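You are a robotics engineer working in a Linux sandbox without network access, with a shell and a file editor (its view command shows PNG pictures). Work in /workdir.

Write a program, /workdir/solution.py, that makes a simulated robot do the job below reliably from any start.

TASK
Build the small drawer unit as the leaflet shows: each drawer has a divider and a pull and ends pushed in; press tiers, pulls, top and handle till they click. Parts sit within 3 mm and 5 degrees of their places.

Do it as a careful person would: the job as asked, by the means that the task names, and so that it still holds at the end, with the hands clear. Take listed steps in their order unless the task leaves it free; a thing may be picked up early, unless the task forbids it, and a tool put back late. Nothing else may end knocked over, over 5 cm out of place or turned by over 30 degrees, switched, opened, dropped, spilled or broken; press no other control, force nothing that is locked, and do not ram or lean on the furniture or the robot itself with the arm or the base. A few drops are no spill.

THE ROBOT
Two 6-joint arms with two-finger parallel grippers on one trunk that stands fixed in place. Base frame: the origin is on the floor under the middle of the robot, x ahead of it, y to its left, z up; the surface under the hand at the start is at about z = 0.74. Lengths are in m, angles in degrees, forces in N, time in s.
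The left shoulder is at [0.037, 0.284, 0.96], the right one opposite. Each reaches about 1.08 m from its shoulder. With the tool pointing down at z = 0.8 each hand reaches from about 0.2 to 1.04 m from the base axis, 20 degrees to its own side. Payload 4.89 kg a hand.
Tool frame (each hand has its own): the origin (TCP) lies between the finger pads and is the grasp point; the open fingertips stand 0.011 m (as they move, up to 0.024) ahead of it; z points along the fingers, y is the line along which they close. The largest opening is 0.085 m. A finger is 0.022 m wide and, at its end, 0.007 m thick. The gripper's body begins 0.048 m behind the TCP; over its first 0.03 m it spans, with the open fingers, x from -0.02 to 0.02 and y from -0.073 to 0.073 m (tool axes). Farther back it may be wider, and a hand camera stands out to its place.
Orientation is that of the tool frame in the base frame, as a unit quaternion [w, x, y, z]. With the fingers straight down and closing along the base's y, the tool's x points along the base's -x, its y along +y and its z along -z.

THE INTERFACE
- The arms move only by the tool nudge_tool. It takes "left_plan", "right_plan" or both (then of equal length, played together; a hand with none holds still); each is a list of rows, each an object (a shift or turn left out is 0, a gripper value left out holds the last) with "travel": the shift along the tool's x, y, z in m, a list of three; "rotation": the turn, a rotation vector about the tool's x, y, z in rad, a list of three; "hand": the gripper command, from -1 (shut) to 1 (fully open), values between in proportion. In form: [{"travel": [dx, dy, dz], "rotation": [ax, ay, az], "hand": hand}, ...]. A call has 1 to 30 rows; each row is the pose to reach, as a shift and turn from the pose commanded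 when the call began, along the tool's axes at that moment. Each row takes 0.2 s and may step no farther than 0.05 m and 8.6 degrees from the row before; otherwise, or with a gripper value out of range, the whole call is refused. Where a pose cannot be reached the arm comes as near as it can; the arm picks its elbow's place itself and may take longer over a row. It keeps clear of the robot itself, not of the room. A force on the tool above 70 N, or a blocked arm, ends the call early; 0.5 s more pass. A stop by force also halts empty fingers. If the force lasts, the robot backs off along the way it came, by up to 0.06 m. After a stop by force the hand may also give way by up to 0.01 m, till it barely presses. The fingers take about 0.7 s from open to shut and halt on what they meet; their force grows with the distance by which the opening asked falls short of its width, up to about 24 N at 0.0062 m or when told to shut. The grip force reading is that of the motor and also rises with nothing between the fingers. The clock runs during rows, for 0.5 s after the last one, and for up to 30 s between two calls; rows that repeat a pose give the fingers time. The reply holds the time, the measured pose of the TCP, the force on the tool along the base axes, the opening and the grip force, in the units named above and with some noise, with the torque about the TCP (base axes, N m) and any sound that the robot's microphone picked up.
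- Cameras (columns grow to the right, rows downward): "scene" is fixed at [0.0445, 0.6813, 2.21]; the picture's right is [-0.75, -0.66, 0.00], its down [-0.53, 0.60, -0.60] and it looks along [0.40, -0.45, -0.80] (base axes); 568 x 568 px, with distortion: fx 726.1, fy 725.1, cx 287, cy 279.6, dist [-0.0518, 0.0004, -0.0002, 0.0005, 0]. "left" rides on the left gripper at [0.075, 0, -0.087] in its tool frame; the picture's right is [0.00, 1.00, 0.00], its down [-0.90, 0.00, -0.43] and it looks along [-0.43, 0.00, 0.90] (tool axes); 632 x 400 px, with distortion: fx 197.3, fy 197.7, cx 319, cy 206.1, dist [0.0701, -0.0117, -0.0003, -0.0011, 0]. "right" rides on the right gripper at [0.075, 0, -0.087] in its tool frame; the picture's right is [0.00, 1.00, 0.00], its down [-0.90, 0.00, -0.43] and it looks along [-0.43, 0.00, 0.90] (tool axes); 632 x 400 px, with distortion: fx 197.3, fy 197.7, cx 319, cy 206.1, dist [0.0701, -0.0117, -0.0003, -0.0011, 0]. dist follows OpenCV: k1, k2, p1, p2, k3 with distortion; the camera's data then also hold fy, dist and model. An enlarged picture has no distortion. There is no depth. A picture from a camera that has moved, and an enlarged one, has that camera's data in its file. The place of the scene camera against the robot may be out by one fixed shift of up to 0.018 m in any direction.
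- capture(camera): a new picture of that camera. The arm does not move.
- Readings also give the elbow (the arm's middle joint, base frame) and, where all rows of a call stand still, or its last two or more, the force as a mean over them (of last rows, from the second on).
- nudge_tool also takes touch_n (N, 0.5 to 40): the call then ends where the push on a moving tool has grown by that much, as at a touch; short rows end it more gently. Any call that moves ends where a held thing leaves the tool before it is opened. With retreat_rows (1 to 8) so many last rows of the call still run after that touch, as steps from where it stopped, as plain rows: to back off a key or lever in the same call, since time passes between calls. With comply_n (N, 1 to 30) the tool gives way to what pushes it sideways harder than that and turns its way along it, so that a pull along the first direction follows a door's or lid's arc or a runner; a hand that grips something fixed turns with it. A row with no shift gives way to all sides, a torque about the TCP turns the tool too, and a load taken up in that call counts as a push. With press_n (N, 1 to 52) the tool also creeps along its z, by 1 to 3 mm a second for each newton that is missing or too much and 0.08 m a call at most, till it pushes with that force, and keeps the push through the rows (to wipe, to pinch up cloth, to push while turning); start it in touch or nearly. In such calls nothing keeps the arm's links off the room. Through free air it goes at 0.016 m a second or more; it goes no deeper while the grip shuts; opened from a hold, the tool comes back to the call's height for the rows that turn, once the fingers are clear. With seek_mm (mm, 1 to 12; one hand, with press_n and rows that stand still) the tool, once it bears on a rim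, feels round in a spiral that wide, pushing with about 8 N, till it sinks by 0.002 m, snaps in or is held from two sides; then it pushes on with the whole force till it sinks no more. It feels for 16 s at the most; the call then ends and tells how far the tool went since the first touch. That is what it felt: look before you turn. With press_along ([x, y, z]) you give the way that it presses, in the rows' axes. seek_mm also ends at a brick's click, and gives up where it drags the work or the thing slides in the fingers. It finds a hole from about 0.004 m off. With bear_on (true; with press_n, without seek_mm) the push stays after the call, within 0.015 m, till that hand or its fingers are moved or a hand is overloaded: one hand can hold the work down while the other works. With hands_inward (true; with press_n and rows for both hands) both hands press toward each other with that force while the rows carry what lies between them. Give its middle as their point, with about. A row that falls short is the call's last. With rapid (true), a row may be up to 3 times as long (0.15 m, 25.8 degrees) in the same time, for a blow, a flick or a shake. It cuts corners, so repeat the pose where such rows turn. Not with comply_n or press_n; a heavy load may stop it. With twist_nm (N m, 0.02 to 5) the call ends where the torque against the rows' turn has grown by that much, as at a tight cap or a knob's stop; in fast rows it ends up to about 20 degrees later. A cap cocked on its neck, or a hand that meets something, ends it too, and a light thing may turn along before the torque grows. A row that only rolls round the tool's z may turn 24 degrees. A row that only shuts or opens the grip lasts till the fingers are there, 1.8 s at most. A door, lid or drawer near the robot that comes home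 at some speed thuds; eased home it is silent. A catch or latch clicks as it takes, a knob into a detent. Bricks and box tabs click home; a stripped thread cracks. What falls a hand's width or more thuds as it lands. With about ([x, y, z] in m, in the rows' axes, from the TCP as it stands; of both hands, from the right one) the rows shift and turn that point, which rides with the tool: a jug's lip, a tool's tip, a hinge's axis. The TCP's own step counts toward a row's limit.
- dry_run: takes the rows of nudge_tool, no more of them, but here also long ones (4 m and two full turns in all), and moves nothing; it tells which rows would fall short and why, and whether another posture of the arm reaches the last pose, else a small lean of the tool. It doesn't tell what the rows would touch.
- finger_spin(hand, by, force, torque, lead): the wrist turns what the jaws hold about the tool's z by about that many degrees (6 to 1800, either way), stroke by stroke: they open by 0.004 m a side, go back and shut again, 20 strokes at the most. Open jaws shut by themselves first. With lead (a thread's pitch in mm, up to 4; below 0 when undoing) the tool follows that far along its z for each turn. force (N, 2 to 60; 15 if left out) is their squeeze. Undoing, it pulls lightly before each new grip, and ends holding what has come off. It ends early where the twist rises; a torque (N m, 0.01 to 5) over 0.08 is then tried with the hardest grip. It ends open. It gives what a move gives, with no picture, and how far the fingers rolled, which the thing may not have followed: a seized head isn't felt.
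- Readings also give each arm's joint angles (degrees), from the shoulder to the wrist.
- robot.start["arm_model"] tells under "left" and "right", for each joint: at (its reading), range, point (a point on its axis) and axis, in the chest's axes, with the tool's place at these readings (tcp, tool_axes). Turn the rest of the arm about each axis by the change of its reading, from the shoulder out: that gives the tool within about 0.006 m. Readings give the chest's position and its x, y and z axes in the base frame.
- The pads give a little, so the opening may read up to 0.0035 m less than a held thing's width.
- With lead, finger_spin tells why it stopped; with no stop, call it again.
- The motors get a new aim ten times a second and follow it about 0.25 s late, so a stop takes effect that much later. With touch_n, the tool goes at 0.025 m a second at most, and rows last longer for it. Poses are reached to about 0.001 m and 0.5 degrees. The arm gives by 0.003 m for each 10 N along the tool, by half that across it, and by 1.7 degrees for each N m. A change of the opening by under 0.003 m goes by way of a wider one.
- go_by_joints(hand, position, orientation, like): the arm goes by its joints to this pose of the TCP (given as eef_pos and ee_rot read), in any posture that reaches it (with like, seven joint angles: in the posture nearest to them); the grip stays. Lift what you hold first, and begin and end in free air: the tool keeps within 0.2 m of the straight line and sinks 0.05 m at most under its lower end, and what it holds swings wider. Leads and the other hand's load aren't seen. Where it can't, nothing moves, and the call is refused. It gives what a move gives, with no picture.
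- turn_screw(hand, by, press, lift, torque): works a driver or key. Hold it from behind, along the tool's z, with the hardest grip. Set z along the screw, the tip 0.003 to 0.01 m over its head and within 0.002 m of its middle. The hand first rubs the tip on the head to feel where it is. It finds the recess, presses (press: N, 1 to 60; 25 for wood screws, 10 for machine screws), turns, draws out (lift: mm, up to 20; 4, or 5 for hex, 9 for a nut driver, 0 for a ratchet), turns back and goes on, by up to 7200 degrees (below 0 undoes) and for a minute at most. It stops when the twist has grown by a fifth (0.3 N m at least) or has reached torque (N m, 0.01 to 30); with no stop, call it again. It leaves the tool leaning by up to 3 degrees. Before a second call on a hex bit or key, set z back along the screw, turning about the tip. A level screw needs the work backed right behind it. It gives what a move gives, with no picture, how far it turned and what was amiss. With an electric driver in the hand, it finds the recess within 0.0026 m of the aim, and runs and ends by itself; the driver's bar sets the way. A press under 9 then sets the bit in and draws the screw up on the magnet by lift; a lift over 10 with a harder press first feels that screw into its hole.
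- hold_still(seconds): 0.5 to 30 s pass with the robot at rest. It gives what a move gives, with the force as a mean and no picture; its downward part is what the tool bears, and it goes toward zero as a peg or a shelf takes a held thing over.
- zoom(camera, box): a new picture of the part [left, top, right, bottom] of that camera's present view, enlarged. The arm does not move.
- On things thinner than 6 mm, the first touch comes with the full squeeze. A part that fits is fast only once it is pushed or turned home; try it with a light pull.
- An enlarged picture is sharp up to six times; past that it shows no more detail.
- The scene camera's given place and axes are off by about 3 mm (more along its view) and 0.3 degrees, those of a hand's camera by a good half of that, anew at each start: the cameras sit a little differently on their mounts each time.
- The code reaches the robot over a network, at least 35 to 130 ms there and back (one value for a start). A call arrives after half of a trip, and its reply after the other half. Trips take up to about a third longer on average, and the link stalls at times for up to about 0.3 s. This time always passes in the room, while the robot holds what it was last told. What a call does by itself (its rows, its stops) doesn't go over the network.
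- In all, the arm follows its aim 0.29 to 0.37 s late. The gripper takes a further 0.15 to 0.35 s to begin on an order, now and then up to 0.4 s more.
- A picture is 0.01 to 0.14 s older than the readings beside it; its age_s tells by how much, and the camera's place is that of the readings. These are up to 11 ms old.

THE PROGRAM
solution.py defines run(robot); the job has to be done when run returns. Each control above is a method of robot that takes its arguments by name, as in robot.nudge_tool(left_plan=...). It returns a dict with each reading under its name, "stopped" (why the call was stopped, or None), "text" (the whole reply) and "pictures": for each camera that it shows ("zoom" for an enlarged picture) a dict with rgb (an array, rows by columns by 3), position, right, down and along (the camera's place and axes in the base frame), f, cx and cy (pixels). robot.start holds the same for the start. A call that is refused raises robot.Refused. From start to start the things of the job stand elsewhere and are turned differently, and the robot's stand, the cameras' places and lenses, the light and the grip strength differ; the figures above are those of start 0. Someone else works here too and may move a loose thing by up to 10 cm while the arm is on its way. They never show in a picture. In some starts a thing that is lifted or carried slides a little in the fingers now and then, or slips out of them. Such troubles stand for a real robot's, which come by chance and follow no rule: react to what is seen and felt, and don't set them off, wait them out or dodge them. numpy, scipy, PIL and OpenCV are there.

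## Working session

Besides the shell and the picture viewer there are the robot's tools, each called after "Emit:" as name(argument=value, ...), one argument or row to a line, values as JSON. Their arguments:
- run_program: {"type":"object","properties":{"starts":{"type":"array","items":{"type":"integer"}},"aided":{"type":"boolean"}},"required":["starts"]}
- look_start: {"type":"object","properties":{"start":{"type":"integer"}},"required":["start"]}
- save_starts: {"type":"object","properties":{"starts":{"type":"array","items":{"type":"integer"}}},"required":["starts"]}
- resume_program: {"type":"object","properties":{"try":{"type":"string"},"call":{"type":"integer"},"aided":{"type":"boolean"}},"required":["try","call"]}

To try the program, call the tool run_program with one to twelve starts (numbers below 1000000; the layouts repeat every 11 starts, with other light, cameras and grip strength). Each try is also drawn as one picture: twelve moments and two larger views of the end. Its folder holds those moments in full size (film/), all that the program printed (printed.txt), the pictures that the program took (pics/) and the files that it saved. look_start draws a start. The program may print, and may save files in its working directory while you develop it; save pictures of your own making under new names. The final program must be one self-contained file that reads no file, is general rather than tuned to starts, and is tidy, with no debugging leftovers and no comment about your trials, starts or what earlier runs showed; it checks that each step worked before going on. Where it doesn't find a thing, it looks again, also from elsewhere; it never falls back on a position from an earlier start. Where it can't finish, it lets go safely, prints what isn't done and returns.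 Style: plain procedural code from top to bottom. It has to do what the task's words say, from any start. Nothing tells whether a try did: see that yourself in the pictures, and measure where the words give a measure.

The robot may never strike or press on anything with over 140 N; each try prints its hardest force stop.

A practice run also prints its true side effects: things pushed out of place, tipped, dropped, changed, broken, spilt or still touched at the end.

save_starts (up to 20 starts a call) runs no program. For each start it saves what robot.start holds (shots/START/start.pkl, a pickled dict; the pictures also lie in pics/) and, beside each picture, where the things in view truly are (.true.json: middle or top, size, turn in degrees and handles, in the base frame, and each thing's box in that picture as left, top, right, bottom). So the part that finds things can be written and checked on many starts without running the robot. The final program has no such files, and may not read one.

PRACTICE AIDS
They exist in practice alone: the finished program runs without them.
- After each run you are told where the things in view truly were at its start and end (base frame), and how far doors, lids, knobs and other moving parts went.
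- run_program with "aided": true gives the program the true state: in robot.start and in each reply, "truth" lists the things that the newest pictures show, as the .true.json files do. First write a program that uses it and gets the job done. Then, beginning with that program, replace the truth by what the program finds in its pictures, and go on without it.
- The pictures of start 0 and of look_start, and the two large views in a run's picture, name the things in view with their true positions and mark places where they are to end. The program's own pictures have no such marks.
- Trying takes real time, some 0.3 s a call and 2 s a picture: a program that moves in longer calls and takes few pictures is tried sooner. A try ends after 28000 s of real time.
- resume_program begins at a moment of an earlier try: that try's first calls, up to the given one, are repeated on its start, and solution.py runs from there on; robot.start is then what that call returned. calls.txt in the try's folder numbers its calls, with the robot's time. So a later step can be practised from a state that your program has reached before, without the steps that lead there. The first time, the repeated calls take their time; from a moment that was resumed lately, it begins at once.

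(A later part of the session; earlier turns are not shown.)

```bash
cd /workdir && cat dev/p3_move.py
```

```text
# ------------------------------------------------------------ keeping clear

@functools.lru_cache(maxsize=None)
def gripper_skin(millimetres):
    """Points on the gripper at an opening, and the extra room that each of them needs."""
    boxes = gripper_boxes(millimetres * MM)
    is_tip = np.isin(np.arange(len(boxes)), (0, 1, 2, 5, 6, 7))
    tips, rest = box_skin(boxes[is_tip], 0.006), box_skin(boxes[~is_tip], 0.016)
    return np.vstack([tips, rest]), np.r_[np.zeros(len(tips)), np.full(len(rest), 0.005)]


def gap_to_parts(points, parts, within=0.03):
    gaps = np.full(len(points), within)
    for part in parts:
        local = carry(inverse(part["pose"]), points)
        near = ((local > part["shape"]["low"] - within) & (local < part["shape"]["high"] + within)).all(1)
        if near.any():
            gaps[near] = np.minimum(gaps[near], box_distance(local[near], part["shape"]["boxes"]))
    return gaps


def gap_to_room(points):
    """The distance from what stands on the table and is no part."""
    heights = points[:, 2] - world["table"]
    levels = np.clip(heights / MAP_STEP, 0, world["room"].shape[2] - 1).astype(int)
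    return np.hypot(map_value(world["room"], points, levels), np.maximum(0, heights - MAP_HEIGHT)) - 0.008


def arm_balls(hand, tool):
    """The arm and its hand as balls: their middles and radii."""
    joints = posture(hand, tool)[2]
    links = [np.linspace(a, b, count) for a, b, count in zip(joints, joints[1:], (8, 3, 3, 3))]
    radii = np.r_[[0.05] * 8, [0.06] * 6, [0.045] * 3, 0.075, 0.035, 0.04]
    return np.vstack(links + [carry(tool, [(0, 0, -0.07), (0, 0, -0.005), (0.082, 0, -0.106)])]), radii


def clearance(tool, opening, parts, load=None):
    """How near the hand, its wrist and its load come to the table, the room and the given parts."""
    points, extra = gripper_skin(round(opening / MM))
    if load is not None:
        points = np.vstack([points, carry(load["grip"], load["shape"]["skin"])])
        extra = np.r_[extra, np.zeros(len(points) - len(extra))]
    points = carry(tool, points)
    gaps = np.minimum(np.minimum(points[:, 2] - world["table"], gap_to_room(points)), gap_to_parts(points, parts))
    wrist = carry(tool, [(0, 0, -0.16), (0, 0, -0.2), (0, 0, -0.25)])
    return min((gaps - extra).min(), gap_to_room(wrist).min() - 0.05, gap_to_parts(wrist, parts, 0.1).min() - 0.05)


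def gap_between_arms(hand, tool, other_tool):
    balls = []
    for each, frame in ((hand, tool), (OTHER[hand], other_tool)):
        middles, radii = arm_balls(each, frame)
        load = world["held"][each]
        if load is not None:
            skin = carry(frame @ load["grip"], load["shape"]["skin"][::7])
            middles, radii = np.vstack([middles, skin]), np.r_[radii, np.full(len(skin), 0.01)]
        balls.append((middles, radii))
    (first, first_radii), (second, second_radii) = balls
    return (np.linalg.norm(first[:, None] - second, axis=2) - first_radii[:, None] - second_radii).min()


def strain(hand, tool):
    """A cost that rises toward the arm's limits, and is endless beyond them."""
    spare, roll, _ = posture(hand, tool)
    cost = np.maximum(0, 0.04 - spare) / 0.02 + np.maximum(0, np.abs(roll) - 100) / 100
    return np.where((spare < LEAST_SPARE) | (spare > 0.5) | (np.abs(roll) > 165), np.inf, cost)


# ------------------------------------------------------------------ routes

def lean_and_yaw(tool):
    """A tool's turn as a lean, a rotation vector that is level, after a yaw."""
    axis = np.cross(-UP, tool[:3, 2])
    lean = axis / (np.linalg.norm(axis) + 1e-12) * np.arccos(np.clip(-tool[2, 2], -1, 1))
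    return lean, yaw_of(Rotation.from_rotvec(-lean).as_matrix() @ tool[:3, :3] @ DOWN)


def swing(hand, start, goal):
    """Rows along a straight line, with the wrist rolling the way that keeps it inside its range."""
    (start_lean, start_yaw), (goal_lean, goal_yaw) = lean_and_yaw(start), lean_and_yaw(goal)
    options = []
    for yaw in wrapped(goal_yaw - start_yaw) + np.array([0, -360, 360]):
        angle = np.hypot(yaw, np.degrees(np.linalg.norm(goal_lean - start_lean)))
        count = int(max(np.ceil(apart(start, goal)[0] / 0.04), np.ceil(angle / 7.5), 1))
        path = [pose(start[:3, 3] + share * (goal[:3, 3] - start[:3, 3]),
                     Rotation.from_rotvec(start_lean + share * (goal_lean - start_lean)).as_matrix()
                     @ tool_axes(start_yaw + share * yaw)) for share in np.arange(1, count + 1) / count]
        options.append((np.abs(np.diff([posture(hand, tool)[1] for tool in [start] + path])).max() > 180, abs(yaw), path))
        if not options[-1][0]:
            break
    return min(options, key=lambda option: option[:2])[2]


def within_reach(hand, tool):
    out = np.r_[tool[:2, 3] - world["arms"][hand]["base"][:2], 0]
    return shifted(tool, out / np.linalg.norm(out) * min(0, 1.1 * (posture(hand, tool)[0] - 0.9 * LEAST_SPARE)))


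def route(hand, goal, opening):
    """The lowest path up, across and down to the goal that keeps clear of everything, or None."""
    start, load = world["aim"][hand], world["held"][hand]
    parts = others_than(load)
    needs = [min(0.012, clearance(end, opening, parts, load) - 0.002) for end in (start, goal)]
    lowest = min(start[2, 3], goal[2, 3])
    for height in (lowest, *(max(start[2, 3], goal[2, 3]) + np.array([0, 0.025, 0.05, 0.08, 0.12, 0.17, 0.23]))):
        tops = [within_reach(hand, shifted(end, max(0, height - end[2, 3]) * UP)) for end in (start, goal)]
        legs = [straight(start, tops[0]), [within_reach(hand, tool) for tool in swing(hand, *tops)], straight(tops[1], goal)]
        path, last = [], start
        for tool in sum(legs, []):
            if apart(last, tool)[0] > 0.2 * MM or apart(last, tool)[1] > 0.05:
                path += straight(last, tool, 0.048, 8.3)
                last = tool
        checks = [start] + path
        checks = checks[1:] + [between(a, b, 0.5) for a, b in zip(checks, checks[1:])]
        if all(clearance(tool, opening, parts, load) >= min(
                need + 0.3 * np.linalg.norm((tool - end)[:2, 3]) + 0.002 * max(0, apart(tool, end)[1] - 2)
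                for need, end in zip(needs + [0.012], (start, goal, tool))) for tool in checks):
            return path[:-1] + [between(([start] + path)[-2], goal, 0.8), goal] if path else [goal]
    return None


def resting_tool(hand):
    return pose((0.6, 0.4 * SIDE[hand], world["table"] + 0.32), tool_axes(0))


def travel(hand, goal, opening=None):
    """Takes a hand to a pose in free air; the other hand gives way first if it has to."""
    other = OTHER[hand]
    path = route(hand, goal, max(opening_of(hand), opening or 0))
    if path is None:
        raise RuntimeError("no free way for the %s hand" % hand)
    if min(gap_between_arms(hand, tool, world["aim"][other]) for tool in path) < 0.03:
        retreat = route(other, resting_tool(other), opening_of(other))
        if retreat is None or play({other: retreat}):
            raise RuntimeError("the %s hand could not give way" % other)
    stopped = play({hand: path}, opening)
    if stopped:
        raise RuntimeError("the %s hand was stopped on its way: %s" % (hand, stopped))


def viewpoint(hand, parts, earlier=()):
    """The cost and the pose of a hand whose camera sees the parts well, unlike in earlier pictures, or None."""
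    point = np.mean([centre_of(part) for part in parts], axis=0)
    other = OTHER[hand]
    lens = {"hand": hand, "f": 200.0, "cx": 316, "cy": 200, "rgb": np.zeros((400, 632))}
    options = []
    for distance, tilt, yaw in itertools.product((0.31, 0.36, 0.42), (25, 0, -15, 45) if earlier else (25, 0), range(0, 360, 30)):
        tool = viewing_pose(point, yaw, tilt, distance)
        if (np.isinf(strain(hand, tool)) or SIDE[hand] * tool[1, 3] < -0.18 or gap_between_arms(hand, tool, world["aim"][other]) < 0.05
                or clearance(tool, opening_of(hand), others_than()) < 0.015):
            continue
        view = dict(lens, tools={hand: tool, other: tool_at(other)})
        shares = [len(edge_samples([part], np.eye(4), view, 4)[0]) * 4 / len(part["shape"]["points"]) for part in parts]
        shift, angle = apart(world["aim"][hand], tool)
        sameness = sum(np.exp(6 * (camera_of(view)[:3, 2] @ camera_of(picture)[:3, 2] - 1)) for picture in earlier)
        options.append((0.3 * shift + 0.001 * angle + 0.2 * strain(hand, tool) - 0.004 * tilt * (not earlier) + 2 * distance
                        - 0.3 * np.log(np.array(shares) + 0.02).mean() + sameness, tool))
    return min(options, key=lambda option: option[0], default=None)


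def watch(hand, parts):
    best = viewpoint(hand, parts)
    if best:
        travel(hand, best[1])


# ------------------------------------------------------------------ grasps

def pinch_sites(kind):
    """Where fingertips may close on an upright part: their middle in mm, the axis they close along, the width, a cost."""
    sites = {
        "tier": [((side * 47.5, y, 18), 0, 3, abs(y) / 30) for side in (-1, 1) for y in (4, -16, 24)]
        + [((x, 63.5, 18), 1, 3, 0.3 + abs(x) / 30) for x in (0, -20, 20)],
        "drawer": [((x, -61.8, 7), 1, 2.4, abs(x) / 30) for x in (0, -24, 24)]
        + [((x, 61.8, 10), 1, 2.4, 1 + abs(x) / 30) for x in (0, -20, 20)]
        + [((side * 43.8, y, 10), 0, 2.4, abs(y) / 30) for side in (-1, 1) for y in (-10, -30, 34)],
        "pull": [((0, 0, 3), 1, 24, 0), ((0, -9.5, 3), 0, 13.3, 2), ((0, 7, 3), 0, 31.8, 1)],
        "divider": [((x, 0, 14), 1, 2.9, abs(x) / 15) for x in (0, -12, 12, -22, 22)],
        "tray": [((x, side * 63.5, 5), 1, 3, abs(x) / 30) for side in (-1, 1) for x in (0, -20, 20)]
        + [((side * 47.5, y, 5), 0, 3, abs(y) / 40) for side in (-1, 1) for y in (-22, 22)],
        "handle": [((0, 0, 19), 0, 71.4, 0)] + [((x, 0, 27), 1, 10.6, 3 + abs(x) / 15) for x in (0, -12, 12)]}
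    return sites[kind]


def rescue_sites(kind):
    """Where a fallen part may be pinched, from whatever side: the middle in mm, the axis, the width."""
    sites = {
        "tier": [((side * 47.5, y, z), 0, 3) for side in (-1, 1) for y in (-25, 0, 25) for z in (22, 32)]
        + [((x, 63.5, 26), 1, 3) for x in (-22, 0, 22)] + [((x, -48, 1.5), 2, 3) for x in (-20, 20)],
        "drawer": [((side * 43.8, y, 18), 0, 2.4) for side in (-1, 1) for y in (-35, -10, 36)]
        + [((x, side * 61.8, 14), 1, 2.4) for side in (-1, 1) for x in (-22, 0, 22)],
        "pull": [((0, 7, 9), 0, 31.8), ((0, -5, 9), 0, 13.5), ((0, 0, 9), 1, 24), ((0, -3, 9), 2, 17.8)],
        "divider": [((x, 0, 15), 2, 30) for x in (-30, -20, 20, 30)] + [((x, 0, 15), 1, 2.9) for x in (-28, 0, 28)],
        "tray": [((x, side * 63.5, 8), 1, 3) for side in (-1, 1) for x in (-22, 0, 22)]
        + [((side * 47.5, y, 8), 0, 3) for side in (-1, 1) for y in (-25, 25)],
        "handle": [((0, 0, 28), 0, 71.4), ((0, 0, 36), 1, 10.6), ((0, 0, 36), 2, 9.3)]}
    return sites[kind]


def make_grasps(kind, trials):
    """Of the trials, each the fingertips' middle, the tool's axes, a width and a cost, those at which the open fingers fit."""
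    grasps = []
    for tip, axes, width, cost in trials:
        opening = min(FULL_OPENING, (width + 11) * MM)
        tool = pose(tip * MM - axes[:, 2] * tip_ahead(width * MM), axes)
        points, extra = gripper_skin(round(opening / MM))
        if (box_distance(carry(tool, points), SHAPES[kind]["boxes"]) - extra / 2).min() > 0.0012:
            grasps.append({"tool": tool, "width": width * MM, "opening": opening, "cost": cost})
    return grasps


@functools.lru_cache(maxsize=None)
def grasps_of(kind):
    """The tool poses, in the part's frame, at which an upright part is taken."""
    return make_grasps(kind, [(point + 9 * abs(np.sin(np.radians(tilt))) * UP, tool_axes(yaw + 90 * (axis == 0), tilt), width, cost)
                              for point, axis, width, cost in pinch_sites(kind) for yaw in (0, 180) for tilt in range(-60, 61, 5)])


@functools.lru_cache(maxsize=None)
def rescue_grasps_of(kind):
    trials = []
    for (point, axis, width), side, angle in itertools.product(rescue_sites(kind), (-1, 1), range(0, 360, 15)):
        across = side * np.eye(3)[axis]
        along = turn(across, angle) @ np.roll(across, 1)
        axes = np.c_[np.cross(across, along), across, along]
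        trials += [(point + depth * along, axes, width, 2 - depth / 3) for depth in (-1.5, 2, 5)]
    return make_grasps(kind, trials)


def lifted(part, place, tool):
    """The tool drawn up along its pads, till its fingertips are over the part at that place and over all loose parts."""
    top = max(carry(place, part["shape"]["corners"])[:, 2].max() + 0.012, world["table"] + 0.068)
    way = UP - tool[2, 1] * tool[:3, 1]
    return shifted(tool, way / max(way[2], 0.3) * max(0.02, top - carry(tool, gripper_skin(20)[0])[:, 2].min()))


def fingers_fit(part, place, grasp, parts):
    """Whether the open hand gets down to its grasp on a part at that place, and up again."""
    tool = place @ grasp["tool"]
    top = lifted(part, place, tool)
    return all(clearance(between(tool, top, share), grasp["opening"], parts + [dict(part, pose=place)] * (share > 0)) > 0.0016
               for share in (0, 0.3, 0.6, 1))


def ways_to_pick(part, rescue):
    """The hands that may take a part, their grasps, and what each pair costs. Setbacks shuffle the costs a little."""
    if holder_of(part):
        return [holder_of(part)], [dict(part["grasp"], tool=inverse(part["grip"]))], np.zeros((1, 1))
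    grasps = grasps_of(part["kind"]) + (rescue_grasps_of(part["kind"]) if rescue else [])
    grasps = [grasp for grasp in grasps if lean_of(part["pose"] @ grasp["tool"]) < 62]
    picks = part["pose"] @ np.reshape([grasp["tool"] for grasp in grasps], (-1, 4, 4))
    costs = np.array([np.array([grasp["cost"] for grasp in grasps]) + lean_of(picks) / 20 + 2 * np.maximum(0, -SIDE[hand] * picks[:, 1, 3])
                      + np.maximum(strain(hand, picks), strain(hand, shifted(picks, 0.07 * UP))) for hand in HANDS])
    return HANDS, grasps, costs + world["rng"].random(costs.shape) * max(0, world["setbacks"] - 1)


def plan_move(part, places, steepest=62, on_the_way=np.eye(4), extra=0.0, rescue=False):
    """The best hand, grasp and place for taking a part to one of the places, or None."""
    hands, grasps, pick_costs = ways_to_pick(part, rescue)
    tools = np.reshape([grasp["tool"] for grasp in grasps], (-1, 4, 4))
    picks, puts = part["pose"] @ tools, np.array(places)[:, None] @ tools
    hovers = (np.array(places) @ on_the_way)[:, None] @ tools
    swings = np.arccos(np.clip(((picks[..., :3, :3] * puts[..., :3, :3]).sum((-1, -2)) - 1) / 2, -1, 1))
    leans = np.where(lean_of(puts) < steepest + 12 * bool(holder_of(part)), lean_of(puts), np.inf)
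    costs = np.array([cost + np.reshape(extra, (-1, 1)) + swings / 7 + leans / 30
                      + np.maximum(strain(hand, puts), strain(hand, shifted(hovers, 0.06 * UP)))
                      for hand, cost in zip(hands, pick_costs)])
    parts, can_pick, tests = others_than(part), {}, 0
    for index in np.argsort(costs, axis=None):
        h, p, g = np.unravel_index(index, costs.shape)
        if np.isinf(costs[h, p, g]) or tests > 600:
            break
        if g not in can_pick:
            can_pick[g] = holder_of(part) or fingers_fit(part, part["pose"], grasps[g], parts)
        if can_pick[g]:
            tests += 1
            if all(fingers_fit(part, place, grasps[g], parts) for place in (places[p], places[p] @ on_the_way)):
                return {"hand": hands[h], "grasp": grasps[g], "place": places[p], "cost": costs[h, p, g]}
    return None


def hands_fit(part, first, second, gap=0.007):
    """Whether one hand can come to its grasp on a part, and leave it again, while the other one holds its own."""
    for still, moving in ((first, second), (second, first)):
        points, boxes = gripper_skin(round(moving["opening"] / MM))[0], gripper_boxes(still["opening"])
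        for back in (0, 0.015, 0.04, 0.08):
            skin = carry(moving["tool"] @ pose(-back * UP), points)
            if (box_distance(carry(inverse(still["tool"]), skin), boxes).min() < gap
                    or back and box_distance(skin, part["shape"]["boxes"]).min() < 0.0016):
                return False
    return True


def meeting_place(part, giver, first, second):
    """A pose of the part in the air at which both hands, each from its own side, have their grasps on it, or None."""
    places = np.tile(np.eye(4), (20000, 1, 1))
    places[:, :3, :3] = Rotation.random(len(places), 0).as_matrix()
    middles = world["rng"].uniform((0.68, -0.2, world["table"] + 0.12), (0.9, 0.2, world["table"] + 0.34), (len(places), 3))
    places[:, :3, 3] = middles - places[:, :3, :3] @ part["shape"]["middle"]
    costs = 6 * middles[:, 2] + 30 * np.maximum(0, 0.12 - table_margin(middles))
    for hand, grasp in ((giver, first), (OTHER[giver], second)):
        tools = places @ grasp["tool"]
        costs += strain(hand, tools) + strain(hand, tools @ pose(-0.15 * UP)) + (lean_of(tools) / 45) ** 2
        costs[(lean_of(tools) > 72) | (SIDE[hand] * tools[:, 1, 2] > -0.3)] = np.inf
    for index in np.argsort(costs)[:40]:
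        load = dict(part, grip=inverse(first["tool"]))
        if np.isfinite(costs[index]) and all(clearance(places[index] @ grasp["tool"], grasp["opening"], others_than(part), held) > 0.02
                                             for grasp, held in ((first, load), (second, None))):
            return places[index]
    return None


def plan_handover(part):
    """A way to pick a part up as it lies and to pass it to the other hand, which takes it by its top, or None."""
    hands, grasps, costs = ways_to_pick(part, True)
    seconds = [grasp for grasp in grasps_of(part["kind"]) if round(lean_of(grasp["tool"])) in (0, 15, 30, 45)]
    seconds.sort(key=lambda grasp: grasp["cost"] + lean_of(grasp["tool"]) / 12)
    tests = 0
    for index in np.argsort(costs, axis=None):
        h, g = np.unravel_index(index, costs.shape)
        if np.isinf(costs[h, g]) or tests > 40:
            break
        if holder_of(part) or fingers_fit(part, part["pose"], grasps[g], others_than(part)):
            tests += 1
            for second in seconds:
                if -0.8 < second["tool"][:3, 2] @ grasps[g]["tool"][:3, 2] < 0.6 and hands_fit(part, grasps[g], second):
                    place = meeting_place(part, hands[h], grasps[g], second)
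                    if place is not None:
                        return {"hand": hands[h], "grasp": grasps[g], "place": place, "second": second}
    return None
```

```bash
cd /workdir && cat dev/p4_find.py
```

```text
# -------------------------------------------------------------- the survey

# Stops of both hands: x, the left and the right y, height, yaw and tilt.
SURVEYS = (
    [(0.775, 0.36, -0.16, 0.28, 0, 0), (0.895, 0.36, -0.16, 0.28, 0, 15),
     (0.895, 0.1, -0.42, 0.28, 0, 15), (0.775, 0.1, -0.42, 0.28, 0, 0)],
    [(0.72, 0.05, -0.52, 0.27, -30, 0), (0.88, 0.2, -0.52, 0.27, 0, 20),
     (0.86, 0.24, -0.29, 0.27, -60, 0), (0.72, 0.24, -0.29, 0.27, 60, 0)])
CLOSE_VIEWS = [(0.76, 0.2, -0.26, 0.16, -115, 0), (0.78, 0.2, -0.26, 0.17, 0, 10), (0.76, 0.22, -0.28, 0.16, 115, 0)]


def list_parts():
    for colour in ("grey", "yellow", "purple"):
        new_part(colour + " tier", "tier", colour)
    new_part("top tray", "tray", "white")
    for kind, colour in (("drawer", "white"), ("pull", "teal")):
        for number in (1, 2, 3):
            new_part("%s %d" % (kind, number), kind, colour)
    rack = new_part("rack", "rack", "wood")
    for slot in range(3):
        mount(new_part("divider %d" % (slot + 1), "divider", "grey"), rack, pose((0, 0.035 * slot, 0.006)))
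    new_part("handle", "handle", "grey")


def overview(stops):
    """Both hands take a picture at each stop."""
    pictures = []
    for x, left_y, right_y, height, yaw, tilt in stops:
        paths = {hand: swing(hand, world["aim"][hand], pose((x, y, world["table"] + height), tool_axes(yaw * SIDE[hand], tilt)))
                 for hand, y in zip(HANDS, (left_y, right_y))}
        if play({hand: path + path[-1:] for hand, path in paths.items()}) and world["reply"]["stopped"]:
            raise RuntimeError("the hands were stopped during the survey")
        for hand in HANDS:
            lens = world["lens"][hand]
            pictures.append(snap(hand, (lens["cx"] - 190, 0, lens["cx"] + 190, 240)))
    return pictures


def find(part, pictures):
    """Looks for an upright part, with all that rests on it."""
    rack, last = named("rack"), part["last"]
    if part["placed"]:
        top = max((copy for copy in with_riders(part, np.eye(4)) if copy["kind"] in ("tier", "drawer", "tray")),
                  key=lambda copy: copy["pose"][2, 3])
        tops = proposals(top, pictures, world["table"] + top["pose"][2, 3], (last[:3, 3], 0.15), 8)
        poses = [min((place @ pose(axes=turn(UP, yaw)) @ inverse(top["pose"]) for yaw in (0, 180)),
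                     key=lambda each: apart(last, each)[1]) for place in tops]
    elif part["kind"] == "handle" and rack["pose"] is not None:
        holes = rack["pose"] @ pose((0, 0.107, 0.007))
        poses = [holes] + proposals(part, pictures, world["table"] + 0.016, (holes[:3, 3], 0.06), 8)
    else:
        poses = proposals(part, pictures, world["table"], ((0.9, 0.0), 1.0), 12)
    place, quality = best_pose(part, pictures, poses)
    if quality > 0.2:
        put(part, place)


def confirm(part, pictures):
    """Checks that a part, and what lies loose on it, is about where it was; if not, it is lost."""
    place, quality = best_pose(part, pictures, [part["pose"]])
    if quality < 0.2:
        return lose(part)
    put(part, place)
    if part["base"] is not None:
        part["seat"] = inverse(part["base"]["pose"]) @ place


# ------------------------------------------------------------- fallen parts

def paint(image, picture, frame, boxes, value):
    corners = boxes[:, [(x, y, z) for x in (0, 1) for y in (2, 3) for z in (4, 5)]]
    for spots in np.clip(8 * pixels(picture, carry(frame, corners)), -1e6, 1e6).astype(np.int32):
        cv2.fillConvexPoly(image, cv2.convexHull(spots), value, shift=3)
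    return image


def evidence(picture, part):
    """A picture at half its size that holds 1 where only the part explains a colour, -1 where it isn't, 0 where it may hide."""
    bare, other_colour, like_colour, white_floor = range(4)
    blocks = []
    for frame, boxes, _, colour in covers_in(picture, [part]):
        alike = colour == part["colour"] or {colour, part["colour"]} in ({"white", "grey"}, {"wood", "yellow"})
        for box in boxes:
            floor = min(box[1] - box[0], box[3] - box[2]) > 0.07 and box[5] < 0.02 and frame[2, 2] > 0.99
            label = like_colour if alike else bare if floor else other_colour
            if floor and (colour, part["colour"]) == ("white", "grey"):
                label = white_floor
            blocks.append((carry(frame, box.reshape(3, 2).T)[:, 2].max(), frame, box + 0.002 * np.tile((-1, 1), 3), label))
    labels = np.zeros(picture["rgb"].shape[:2], np.uint8)
    for _, frame, box, label in sorted(blocks, key=lambda block: block[0]):
        paint(labels, picture, frame, box[None], label)
    shown, light = 2 * colour_mask(picture, part["colour"]) - 1, tints(picture)[..., 2]
    lit = cv2.dilate(light * (labels == white_floor), np.ones((int(0.15 * picture["f"]),) * 2, np.uint8))
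    values = np.choose(labels, [shown, np.maximum(shown, 0), 0 * shown, np.clip((lit - light - 0.5) / 0.25, -1, 1)])
    return {"hand": picture["hand"], "tools": picture["tools"], "rgb": cv2.pyrDown(values),
            "f": picture["f"] / 2, "cx": picture["cx"] / 2, "cy": picture["cy"] / 2}


def gap_to_all(points, part):
    """How far points are from whatever the part could rest on."""
    return np.minimum(np.minimum(points[:, 2] - world["table"], gap_to_room(points) + 0.008),
                      gap_to_parts(points, others_than(part), 0.08))


def likely_spots(part, views):
    """Points at which all views show the part's colour, the likeliest first; it most likely fell where it was carried."""
    size = np.linalg.norm(part["shape"]["high"] - part["shape"]["low"])
    heights, levels = np.arange(0.003, 0.2, 0.007), []
    for height in heights:
        ground = table_grid(MAP_STEP, height)
        total, count = 0, 0
        for view in views:
            spots = pixels(view, ground)
            total, count = total + in_frame(view, spots) * sample(view["rgb"], spots), count + in_frame(view, spots)
        level = (world["margin"] > 0) * np.maximum(0, total / (count + 1)) ** 2
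        points = ground[level > 0]
        level[level > 0] *= (gap_to_all(points, part) < size / 3) * np.where(gap_to_room(points) > -0.006, 1, 0.1)
        levels.append(level)
    field = ndimage.gaussian_filter(np.dstack(levels), (size / 6 / MAP_STEP, size / 6 / MAP_STEP, 0.8))
    if part["last"] is not None:
        trail = np.linspace(part["taken_at"], carry(part["last"], part["shape"]["middle"]), 20)
        away = np.linalg.norm((ground[:, :, None] - trail)[..., :2], axis=3).min(2)
        field *= 0.15 + 0.85 * np.exp(-(away[..., None] / 0.1) ** 2)
    found = []
    while len(found) < 4 and field.max() > 0.002:
        i, j, k = np.unravel_index(field.argmax(), field.shape)
        found.append(table_grid(MAP_STEP, heights[k])[i, j])
        field[np.linalg.norm((ground - found[-1])[..., :2], axis=2) < size / 2 + 0.02] = 0
    return found


def match_colour(part, views, spot):
    """Unlike poses near the spot, some level and some in any turn, at which all views show the part's colour all over it."""
    shape, rng = part["shape"], world["rng"]
    points = rng.permutation(box_skin(shape["boxes"], 0.004))[:90] - shape["middle"]

    def scores(axes, middles):
        clouds = middles[:, None] + points @ axes.transpose(0, 2, 1)
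        return (sum(sample(view["rgb"], pixels(view, clouds)).mean(1) for view in views)
                - 100 * np.maximum(0, world["table"] - clouds[..., 2].min(1)))

    level = [turn(UP, yaw) @ turn(axis, angle) for yaw in range(0, 360, 6)
             for axis, angle in (((1, 0, 0), 0), ((1, 0, 0), 90), ((1, 0, 0), 180), ((1, 0, 0), 270), ((0, 1, 0), 90))]
    found = []
    for axes, freedom in ((np.array(level), UP), (Rotation.random(900, 0).as_matrix(), np.ones(3))):
        middles, best = np.tile(spot, (len(axes), 1)), np.full(len(axes), -np.inf)
        for scale in np.geomspace(1, 0.1, 130):
            steps = scale * rng.standard_normal((len(axes), 6)) * (rng.random((len(axes), 6)) < 0.5)
            turned = Rotation.from_rotvec(0.25 * freedom * steps[:, 3:]).as_matrix() @ axes
            moved = middles + (0.005 + 0.06 * shape["high"][0]) * steps[:, :3]
            tried = scores(turned, moved)
            better = tried > best
            axes[better], middles[better], best[better] = turned[better], moved[better], tried[better]
            keep = np.argsort(-best)[:max(100, int(0.98 * len(axes)))]
            axes, middles, best = axes[keep], middles[keep], best[keep]
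        unlike = []
        for each, middle in zip(axes, middles):
            if all(np.abs((each * other[:3, :3]).sum(0)).min() < 0.97 for other in unlike):
                unlike.append(pose(middle - each @ shape["middle"], each))
        found += unlike[:5]
    return found


def fit_freely(part, pictures, poses):
    """Of the poses and their half turns, each fitted in every way, the one that explains most edges, and its fit."""
    def fitted(place, shift, swing, rough):
        result = fit([dict(part, pose=place)], pictures, pose(carry(place, part["shape"]["middle"])), [shift] * 3 + [swing] * 3, rough)
        return result["move"] @ place, result

    def half_turns(place):
        return [place] + [spun(place, carry(place, part["shape"]["middle"]), axis, 180) for axis in place[:3, :3].T]

    def worst_first(options):
        return sorted(options, key=lambda option: option[1]["gain"])

    swing = 5 if part["kind"] == "pull" else 3
    ranked = worst_first(fitted(each, 3, swing, True) for place in poses for each in half_turns(place))
    best = worst_first(fitted(place, 1.5, swing / 2, False) for place, _ in ranked[-4:])[-1]
    return worst_first(fitted(place, 1.5, swing / 2, False) for place in half_turns(best[0]))[-1]


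def look_around(part, spot):
    """Pictures of a spot from four sides."""
    marker, pictures = dict(part, pose=pose(spot - part["shape"]["middle"])), []
    for _ in range(4):
        options = [(viewpoint(hand, [marker], pictures), hand) for hand in HANDS]
        if any(view for view, _ in options):
            (_, tool), hand = min((option for option in options if option[0]), key=lambda option: option[0][0])
            travel(hand, tool)
            pictures.append(look(hand, [marker], 0.045))
    return pictures


def recognise(part, spot, pictures, far_views):
    """Notes how the part lies, and in which other part if any, if the pictures show it near the spot."""
    views = [evidence(picture, part) for picture in pictures]
    spot = min(likely_spots(part, views + far_views) or [spot], key=lambda each: np.linalg.norm(each - spot))
    place, result = fit_freely(part, pictures, match_colour(part, views, spot))
    if (not is_sound(result, 0.5) or result["gain"] < 0.15 * len(part["shape"]["points"])
            or not -0.004 < gap_to_all(carry(place, part["shape"]["skin"]), part).min() < 0.006):
        return
    part["astray"] = True
    put(part, place)
    for other in sorted(others_than(part), key=lambda other: other["pose"][2, 3]):
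        inside = np.abs(carry(inverse(other["pose"]), centre_of(part))[:2]) < 0.9 * other["shape"]["high"][:2]
        if other["kind"] in ("tier", "drawer", "tray") and inside.all() and other["pose"][2, 3] < centre_of(part)[2] - 0.002:
            mount(part, other, inverse(other["pose"]) @ place)


def hunt(part, pictures):
    """Looks closely wherever a missing part's colour shows; the part may lie in any way."""
    far_views = [evidence(picture, part) for picture in pictures]
    for spot in likely_spots(part, far_views):
        if part["pose"] is None:
            recognise(part, spot, look_around(part, spot), far_views)


def survey():
    """Finds out where every part is, looking from more places if one is missing. Returns the pictures."""
    pictures = overview(SURVEYS[0])
    if not world["tint"]:
        learn_table_tint(pictures)
        outline_table(pictures)
    for part in mounted_on(None):
        if part["pose"] is not None and not holder_of(part):
            confirm(part, pictures)
    for stops in ([], SURVEYS[1]):
        missing = [part for part in mounted_on(None) if part["pose"] is None and not part["astray"]]
        pictures += overview(stops) if missing else []
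        for part in missing:
            find(part, pictures)
    for part in mounted_on(None):
        if part["placed"] and part["pose"] is None:
            put(part, part["last"])
    for part in others_than():
        if part["base"] is not None and not part["placed"]:
            confirm(part, pictures)
    return pictures
```

```bash
cd /workdir && cat dev/p5_job.py
```

```text
# ------------------------------------------------------- picking and putting

def refit_in_hand(hand, pictures):
    """Finds how the held part really sits in the fingers: it may slide and turn along the pads, but hardly across them."""
    part, tool, pads = world["held"][hand], tool_at(hand), pose(0.014 * UP)
    slide = unscrew(inverse(pads) @ part["grip"] @ part["grasp"]["tool"] @ pads) * (1, 0, 1, 0, 1, 0)
    part["pose"] = tool @ pads @ screw(slide) @ inverse(part["grasp"]["tool"] @ pads)
    sag = 0.25 if part["kind"] == "divider" else 1
    result = fit([part], pictures, tool @ pads, (1.2, 0.3 * sag, 1.2, sag, 2.5, 0.7 * sag))
    for shift, swing in ((5, 10), (10, 20)):
        if result["edges"] < 0.55:
            wider = fit([part], pictures, tool @ pads, (shift, 0.4 * sag, shift, 2 * sag, swing, 1.5 * sag))
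            result = wider if wider["edges"] > result["edges"] + 0.02 else result
    if not is_sound(result):
        raise RuntimeError("the %s is not seen in the fingers" % part["name"])
    part["pose"] = result["move"] @ part["pose"]
    part["grip"] = inverse(tool) @ part["pose"]


def check_front(hand, pictures):
    """Makes sure, before it goes in, that the held part's front is where it was thought to be."""
    part = world["held"][hand]
    about = pose(axes=turn(UP, 180))
    same, other = (fit([dict(part, pose=place)], pictures, place, (0.6, 0.6, 0.6, 0.3, 0.3, 0.3))["quality"]
                   for place in (part["pose"], part["pose"] @ about))
    if other > 1.04 * same:
        part.update(pose=part["pose"] @ about, grip=part["grip"] @ about,
                    grasp=dict(part["grasp"], tool=about @ part["grasp"]["tool"]))
        raise RuntimeError("the %s faces the other way" % part["name"])


def guide(hand, places, step=0.003, **options):
    """Takes the held part through the places."""
    path = [world["aim"][hand]]
    for place in places:
        path += straight(path[-1], place @ inverse(world["held"][hand]["grip"]), step, 700 * step)
    return play({hand: path[1:]}, **options)


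def fingers_hold(hand, grasp):
    return max(0.0007, grasp["width"] - 0.0045) < opening_of(hand) < grasp["width"] + 0.003


def close_on(hand, part, grasp):
    set_fingers(hand, 0)
    if not fingers_hold(hand, grasp):
        set_fingers(hand, grasp["opening"])
        raise RuntimeError("the fingers did not close on the %s" % part["name"])
    part.update(base=None, astray=False, grip=inverse(grasp["tool"]), grasp=grasp, taken_at=centre_of(part))
    world["held"] = {each: part if each == hand else None for each in HANDS}


def pick_up(part, plan):
    """Takes a part and lifts it. For one that lies flat, the fingertips first feel for what it lies on."""
    hand, grasp, thought = plan["hand"], plan["grasp"], part["pose"]
    travel(hand, lifted(part, thought, thought @ grasp["tool"]), grasp["opening"])
    if not follow(part, [look(hand, [part], 0.02)]):
        raise RuntimeError("the %s is not where it was" % part["name"])
    distance, angle = apart(thought, part["pose"])
    if distance > 0.006 or angle > 5:
        raise RuntimeError("the %s has been moved" % part["name"])
    tool, heights = part["pose"] @ grasp["tool"], carry(part["pose"], part["shape"]["corners"])[:, 2]
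    top, flat = lifted(part, part["pose"], tool), bool(np.ptp(heights) < 0.009)
    path = straight(world["aim"][hand], top) + straight(top, tool, 0.005) + straight(tool, shifted(tool, -0.007 * UP), 0.001) * flat
    if play({hand: path}, touch_n=3 if flat else 5):
        if not flat or apart(tool_at(hand), tool)[0] > 0.008:
            raise RuntimeError("the fingers met something on their way to the %s" % part["name"])
        go(hand, shifted(world["aim"][hand], 1.2 * MM * UP))
    if flat:
        tool = world["aim"][hand]
        grasp = dict(grasp, tool=inverse(part["pose"]) @ tool)
    close_on(hand, part, grasp)
    clear = shifted(tool, UP * 0.016)
    above = within_reach(hand, shifted(tool, UP * max(0.045, world["table"] + 0.066 - heights.min())))
    if play({hand: straight(tool, clear, 0.004) + straight(clear, above, 0.02)}):
        raise RuntimeError("the %s could not be lifted" % part["name"])


def let_go(hand):
    part = world["held"][hand]
    if np.linalg.norm(force_on(hand)) > 2.5:
        go(hand, tool_at(hand), 0.004)
    world["held"][hand] = None
    set_fingers(hand, max(part["grasp"]["opening"], min(FULL_OPENING, opening_of(hand) + 0.008)))
    if go(hand, within_reach(hand, lifted(part, part["pose"], world["aim"][hand])), 0.01):
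        raise RuntimeError("the hand could not draw back from the %s" % part["name"])


def hand_over(part, plan):
    """Passes a part from one hand to the other in the air."""
    giver, second = plan["hand"], plan["second"]
    taker = OTHER[giver]
    if not holder_of(part):
        pick_up(part, plan)
    first, offer = part["grasp"], plan["place"] @ inverse(part["grip"])
    travel(giver, offer)
    travel(taker, plan["place"] @ second["tool"] @ pose(-0.15 * UP), second["opening"])
    if apart(world["aim"][giver], offer)[0] > 0.01 or go(taker, world["aim"][taker] @ pose(0.08 * UP), 0.02):
        raise RuntimeError("the hands could not meet")
    refit_in_hand(giver, [look(hand, [part]) for hand in HANDS])
    tool = part["pose"] @ second["tool"]
    near = tool @ pose(-0.05 * UP)
    if (not hands_fit(part, dict(first, tool=inverse(part["grip"])), second, 0.003)
            or play({taker: straight(world["aim"][taker], near, 0.01) + straight(near, tool, 0.004)}, touch_n=4)):
        go(taker, tool @ pose(-0.15 * UP), 0.02)
        raise RuntimeError("the other hand does not get at the %s" % part["name"])
    close_on(taker, part, second)
    set_fingers(giver, first["opening"])
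    if any(go(hand, world["aim"][hand] @ pose(-0.1 * UP), 0.01) for hand in (giver, taker)):
        raise RuntimeError("the hands could not part")


def set_down(part, plan):
    """Takes a part to its place on the table."""
    hand, place = plan["hand"], plan["place"]
    if not holder_of(part):
        pick_up(part, plan)
    travel(hand, shifted(place, 0.066 * UP) @ inverse(part["grip"]))
    refit_in_hand(hand, [look(hand, [part])])
    guide(hand, [shifted(place, 0.062 * UP)], 0.01)
    guide(hand, [shifted(place, -0.004 * UP)], 0.004, touch_n=3)
    if abs(part["pose"][2, 3] - place[2, 3]) > 0.006:
        raise RuntimeError("the %s met something above the table" % part["name"])
    let_go(hand)
    part["pose"] = place
    if not follow(part, [look(hand, [part])]):
        raise RuntimeError("the %s does not stand where it was put" % part["name"])


# ------------------------------------------------------------ making room

def outline(shape, place, border=0.0):
    return cv2.convexHull(carry(place, widened(shape, border))[:, :2].astype(np.float32))


def overlap(first, second):
    return cv2.intersectConvexConvex(first, second)[0] > 1e-7


def site_outline(site):
    """The unit's ground, with the room in front that the first drawer needs."""
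    return cv2.convexHull(carry(site, [(x, y, 0) for x in (-0.07, 0.07) for y in (-0.125, 0.077)])[:, :2].astype(np.float32))


def free_places(part):
    """Places on the table, off the building site and away from fallen parts, where the part may stand, the best first."""
    site = named("grey tier")["pose"] if named("grey tier")["placed"] else world.get("site")
    shape, taken = part["shape"], [outline(other["shape"], other["pose"], 0.04 * other["astray"]) for other in others_than(part)]
    taken += [] if site is None else [site_outline(site)]
    grid = table_grid(0.015, 0).reshape(-1, 3)
    reach = np.min([np.linalg.norm(grid[:, :2] - world["arms"][hand]["base"][:2], axis=1) for hand in HANDS], axis=0)
    half = (shape["high"] - shape["low"])[:2].min() / 2
    good = (table_margin(grid) > half + 0.025) & (gap_to_room(grid + 0.01 * UP) > half + 0.01) & (reach < 1.04)
    good &= gap_to_parts(grid + 0.002 * UP, others_than(part), 0.1) > half + 0.012
    costs = 25 * np.maximum(0, reach - 0.84) + 3 * np.linalg.norm(grid - part["pose"][:3, 3], axis=1)
    options, turns = [], [(yaw, turn(UP, yaw)) for yaw in range(0, 360, 30)]
    for index, (yaw, axes) in itertools.product(np.flatnonzero(good)[np.argsort(costs[good])], turns):
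        place = pose(grid[index], axes)
        corners, rim = carry(place, shape["corners"]), outline(shape, place, 0.014)
        margin = table_margin(corners).min()
        if margin > 0.02 and gap_to_room(corners).min() > 0.012 and not any(overlap(rim, other) for other in taken):
            rims = [outline(shape, place, border) for border in (0.025, 0.04)]
            options.append((costs[index] + 0.25 * sum(overlap(each, other) for each in rims for other in taken)
                            + 20 * max(0, 0.06 - margin) + abs(wrapped(yaw - yaw_of(part["pose"]))) / 300, place))
        if len(options) > 4800:
            break
    return sorted(options, key=lambda option: option[0])


def plan_parking(part, then=lambda moved: True):
    """A move that stands a part on a free place on the table, one at which then(part) holds, or None."""
    options = free_places(part) if part["kind"] in STEADY else []
    for _ in range(12):
        best = options[:400]
        plan = best and plan_move(part, [place for _, place in best], extra=[2 * cost for cost, _ in best], rescue=part["astray"])
        if not plan:
            options = options[400:]
        elif then(dict(part, pose=plan["place"], astray=False)):
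            return plan
        else:
            options = [(cost, place) for cost, place in options
                       if apart(place, plan["place"])[0] > 0.04 or apart(place, plan["place"])[1] > 45]
    return None


def lay_down(hand):
    """Lowers what a hand holds, however it hangs, onto a free place if one is in reach, and lets go."""
    part, tool = world["held"][hand], world["aim"][hand]
    hanging = centre_of(part)[2] - carry(part["pose"], part["shape"]["corners"])[:, 2].min()
    for _, place in free_places(dict(part, shape=SHAPES["tray"])) + free_places(part):
        over = shifted(tool, place[:3, 3] + (hanging + 0.07) * UP - centre_of(part))
        if (np.isfinite(strain(hand, over) + strain(hand, shifted(over, -0.07 * UP)))
                and clearance(over, opening_of(hand), others_than(part), part) > 0.008):
            travel(hand, over)
            break
    go(hand, shifted(world["aim"][hand], (world["table"] + hanging - centre_of(part)[2] - 0.02) * UP), 0.005, touch_n=3)
    part["astray"] = True
    let_go(hand)
    lose(part)


def in_the_way(site):
    return [part for part in others_than(named("grey tier"), *world["held"].values())
            if not part["placed"] and part["kind"] in STEADY and part["base"] is None
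            and overlap(outline(part["shape"], part["pose"]), site_outline(site))]


def choose_site():
    """Where to build: near both arms, away from the table's edge, with few parts in the way."""
    rack, options = named("rack"), []
    for x in np.arange(0.66, 0.851, 0.01):
        for y in np.arange(-0.12, 0.121, 0.01):
            site = upright(x, y, world["table"], -90)
            corners = carry(site, SHAPES["tier"]["corners"])
            far = max(np.linalg.norm(site[:2, 3] - world["arms"][hand]["base"][:2]) for hand in HANDS)
            margin = table_margin(corners).min()
            if (margin > 0.03 and far < 0.89 and gap_to_room(corners).min() > 0.02
                    and (rack["pose"] is None or not overlap(outline(rack["shape"], rack["pose"], 0.02), site_outline(site)))):
                options.append((len(in_the_way(site)) + 20 * max(0, far - 0.81) + 20 * max(0, 0.08 - margin), site))
    if not options:
        raise RuntimeError("there is no room to build")
    return min(options, key=lambda option: option[0])[1]
```

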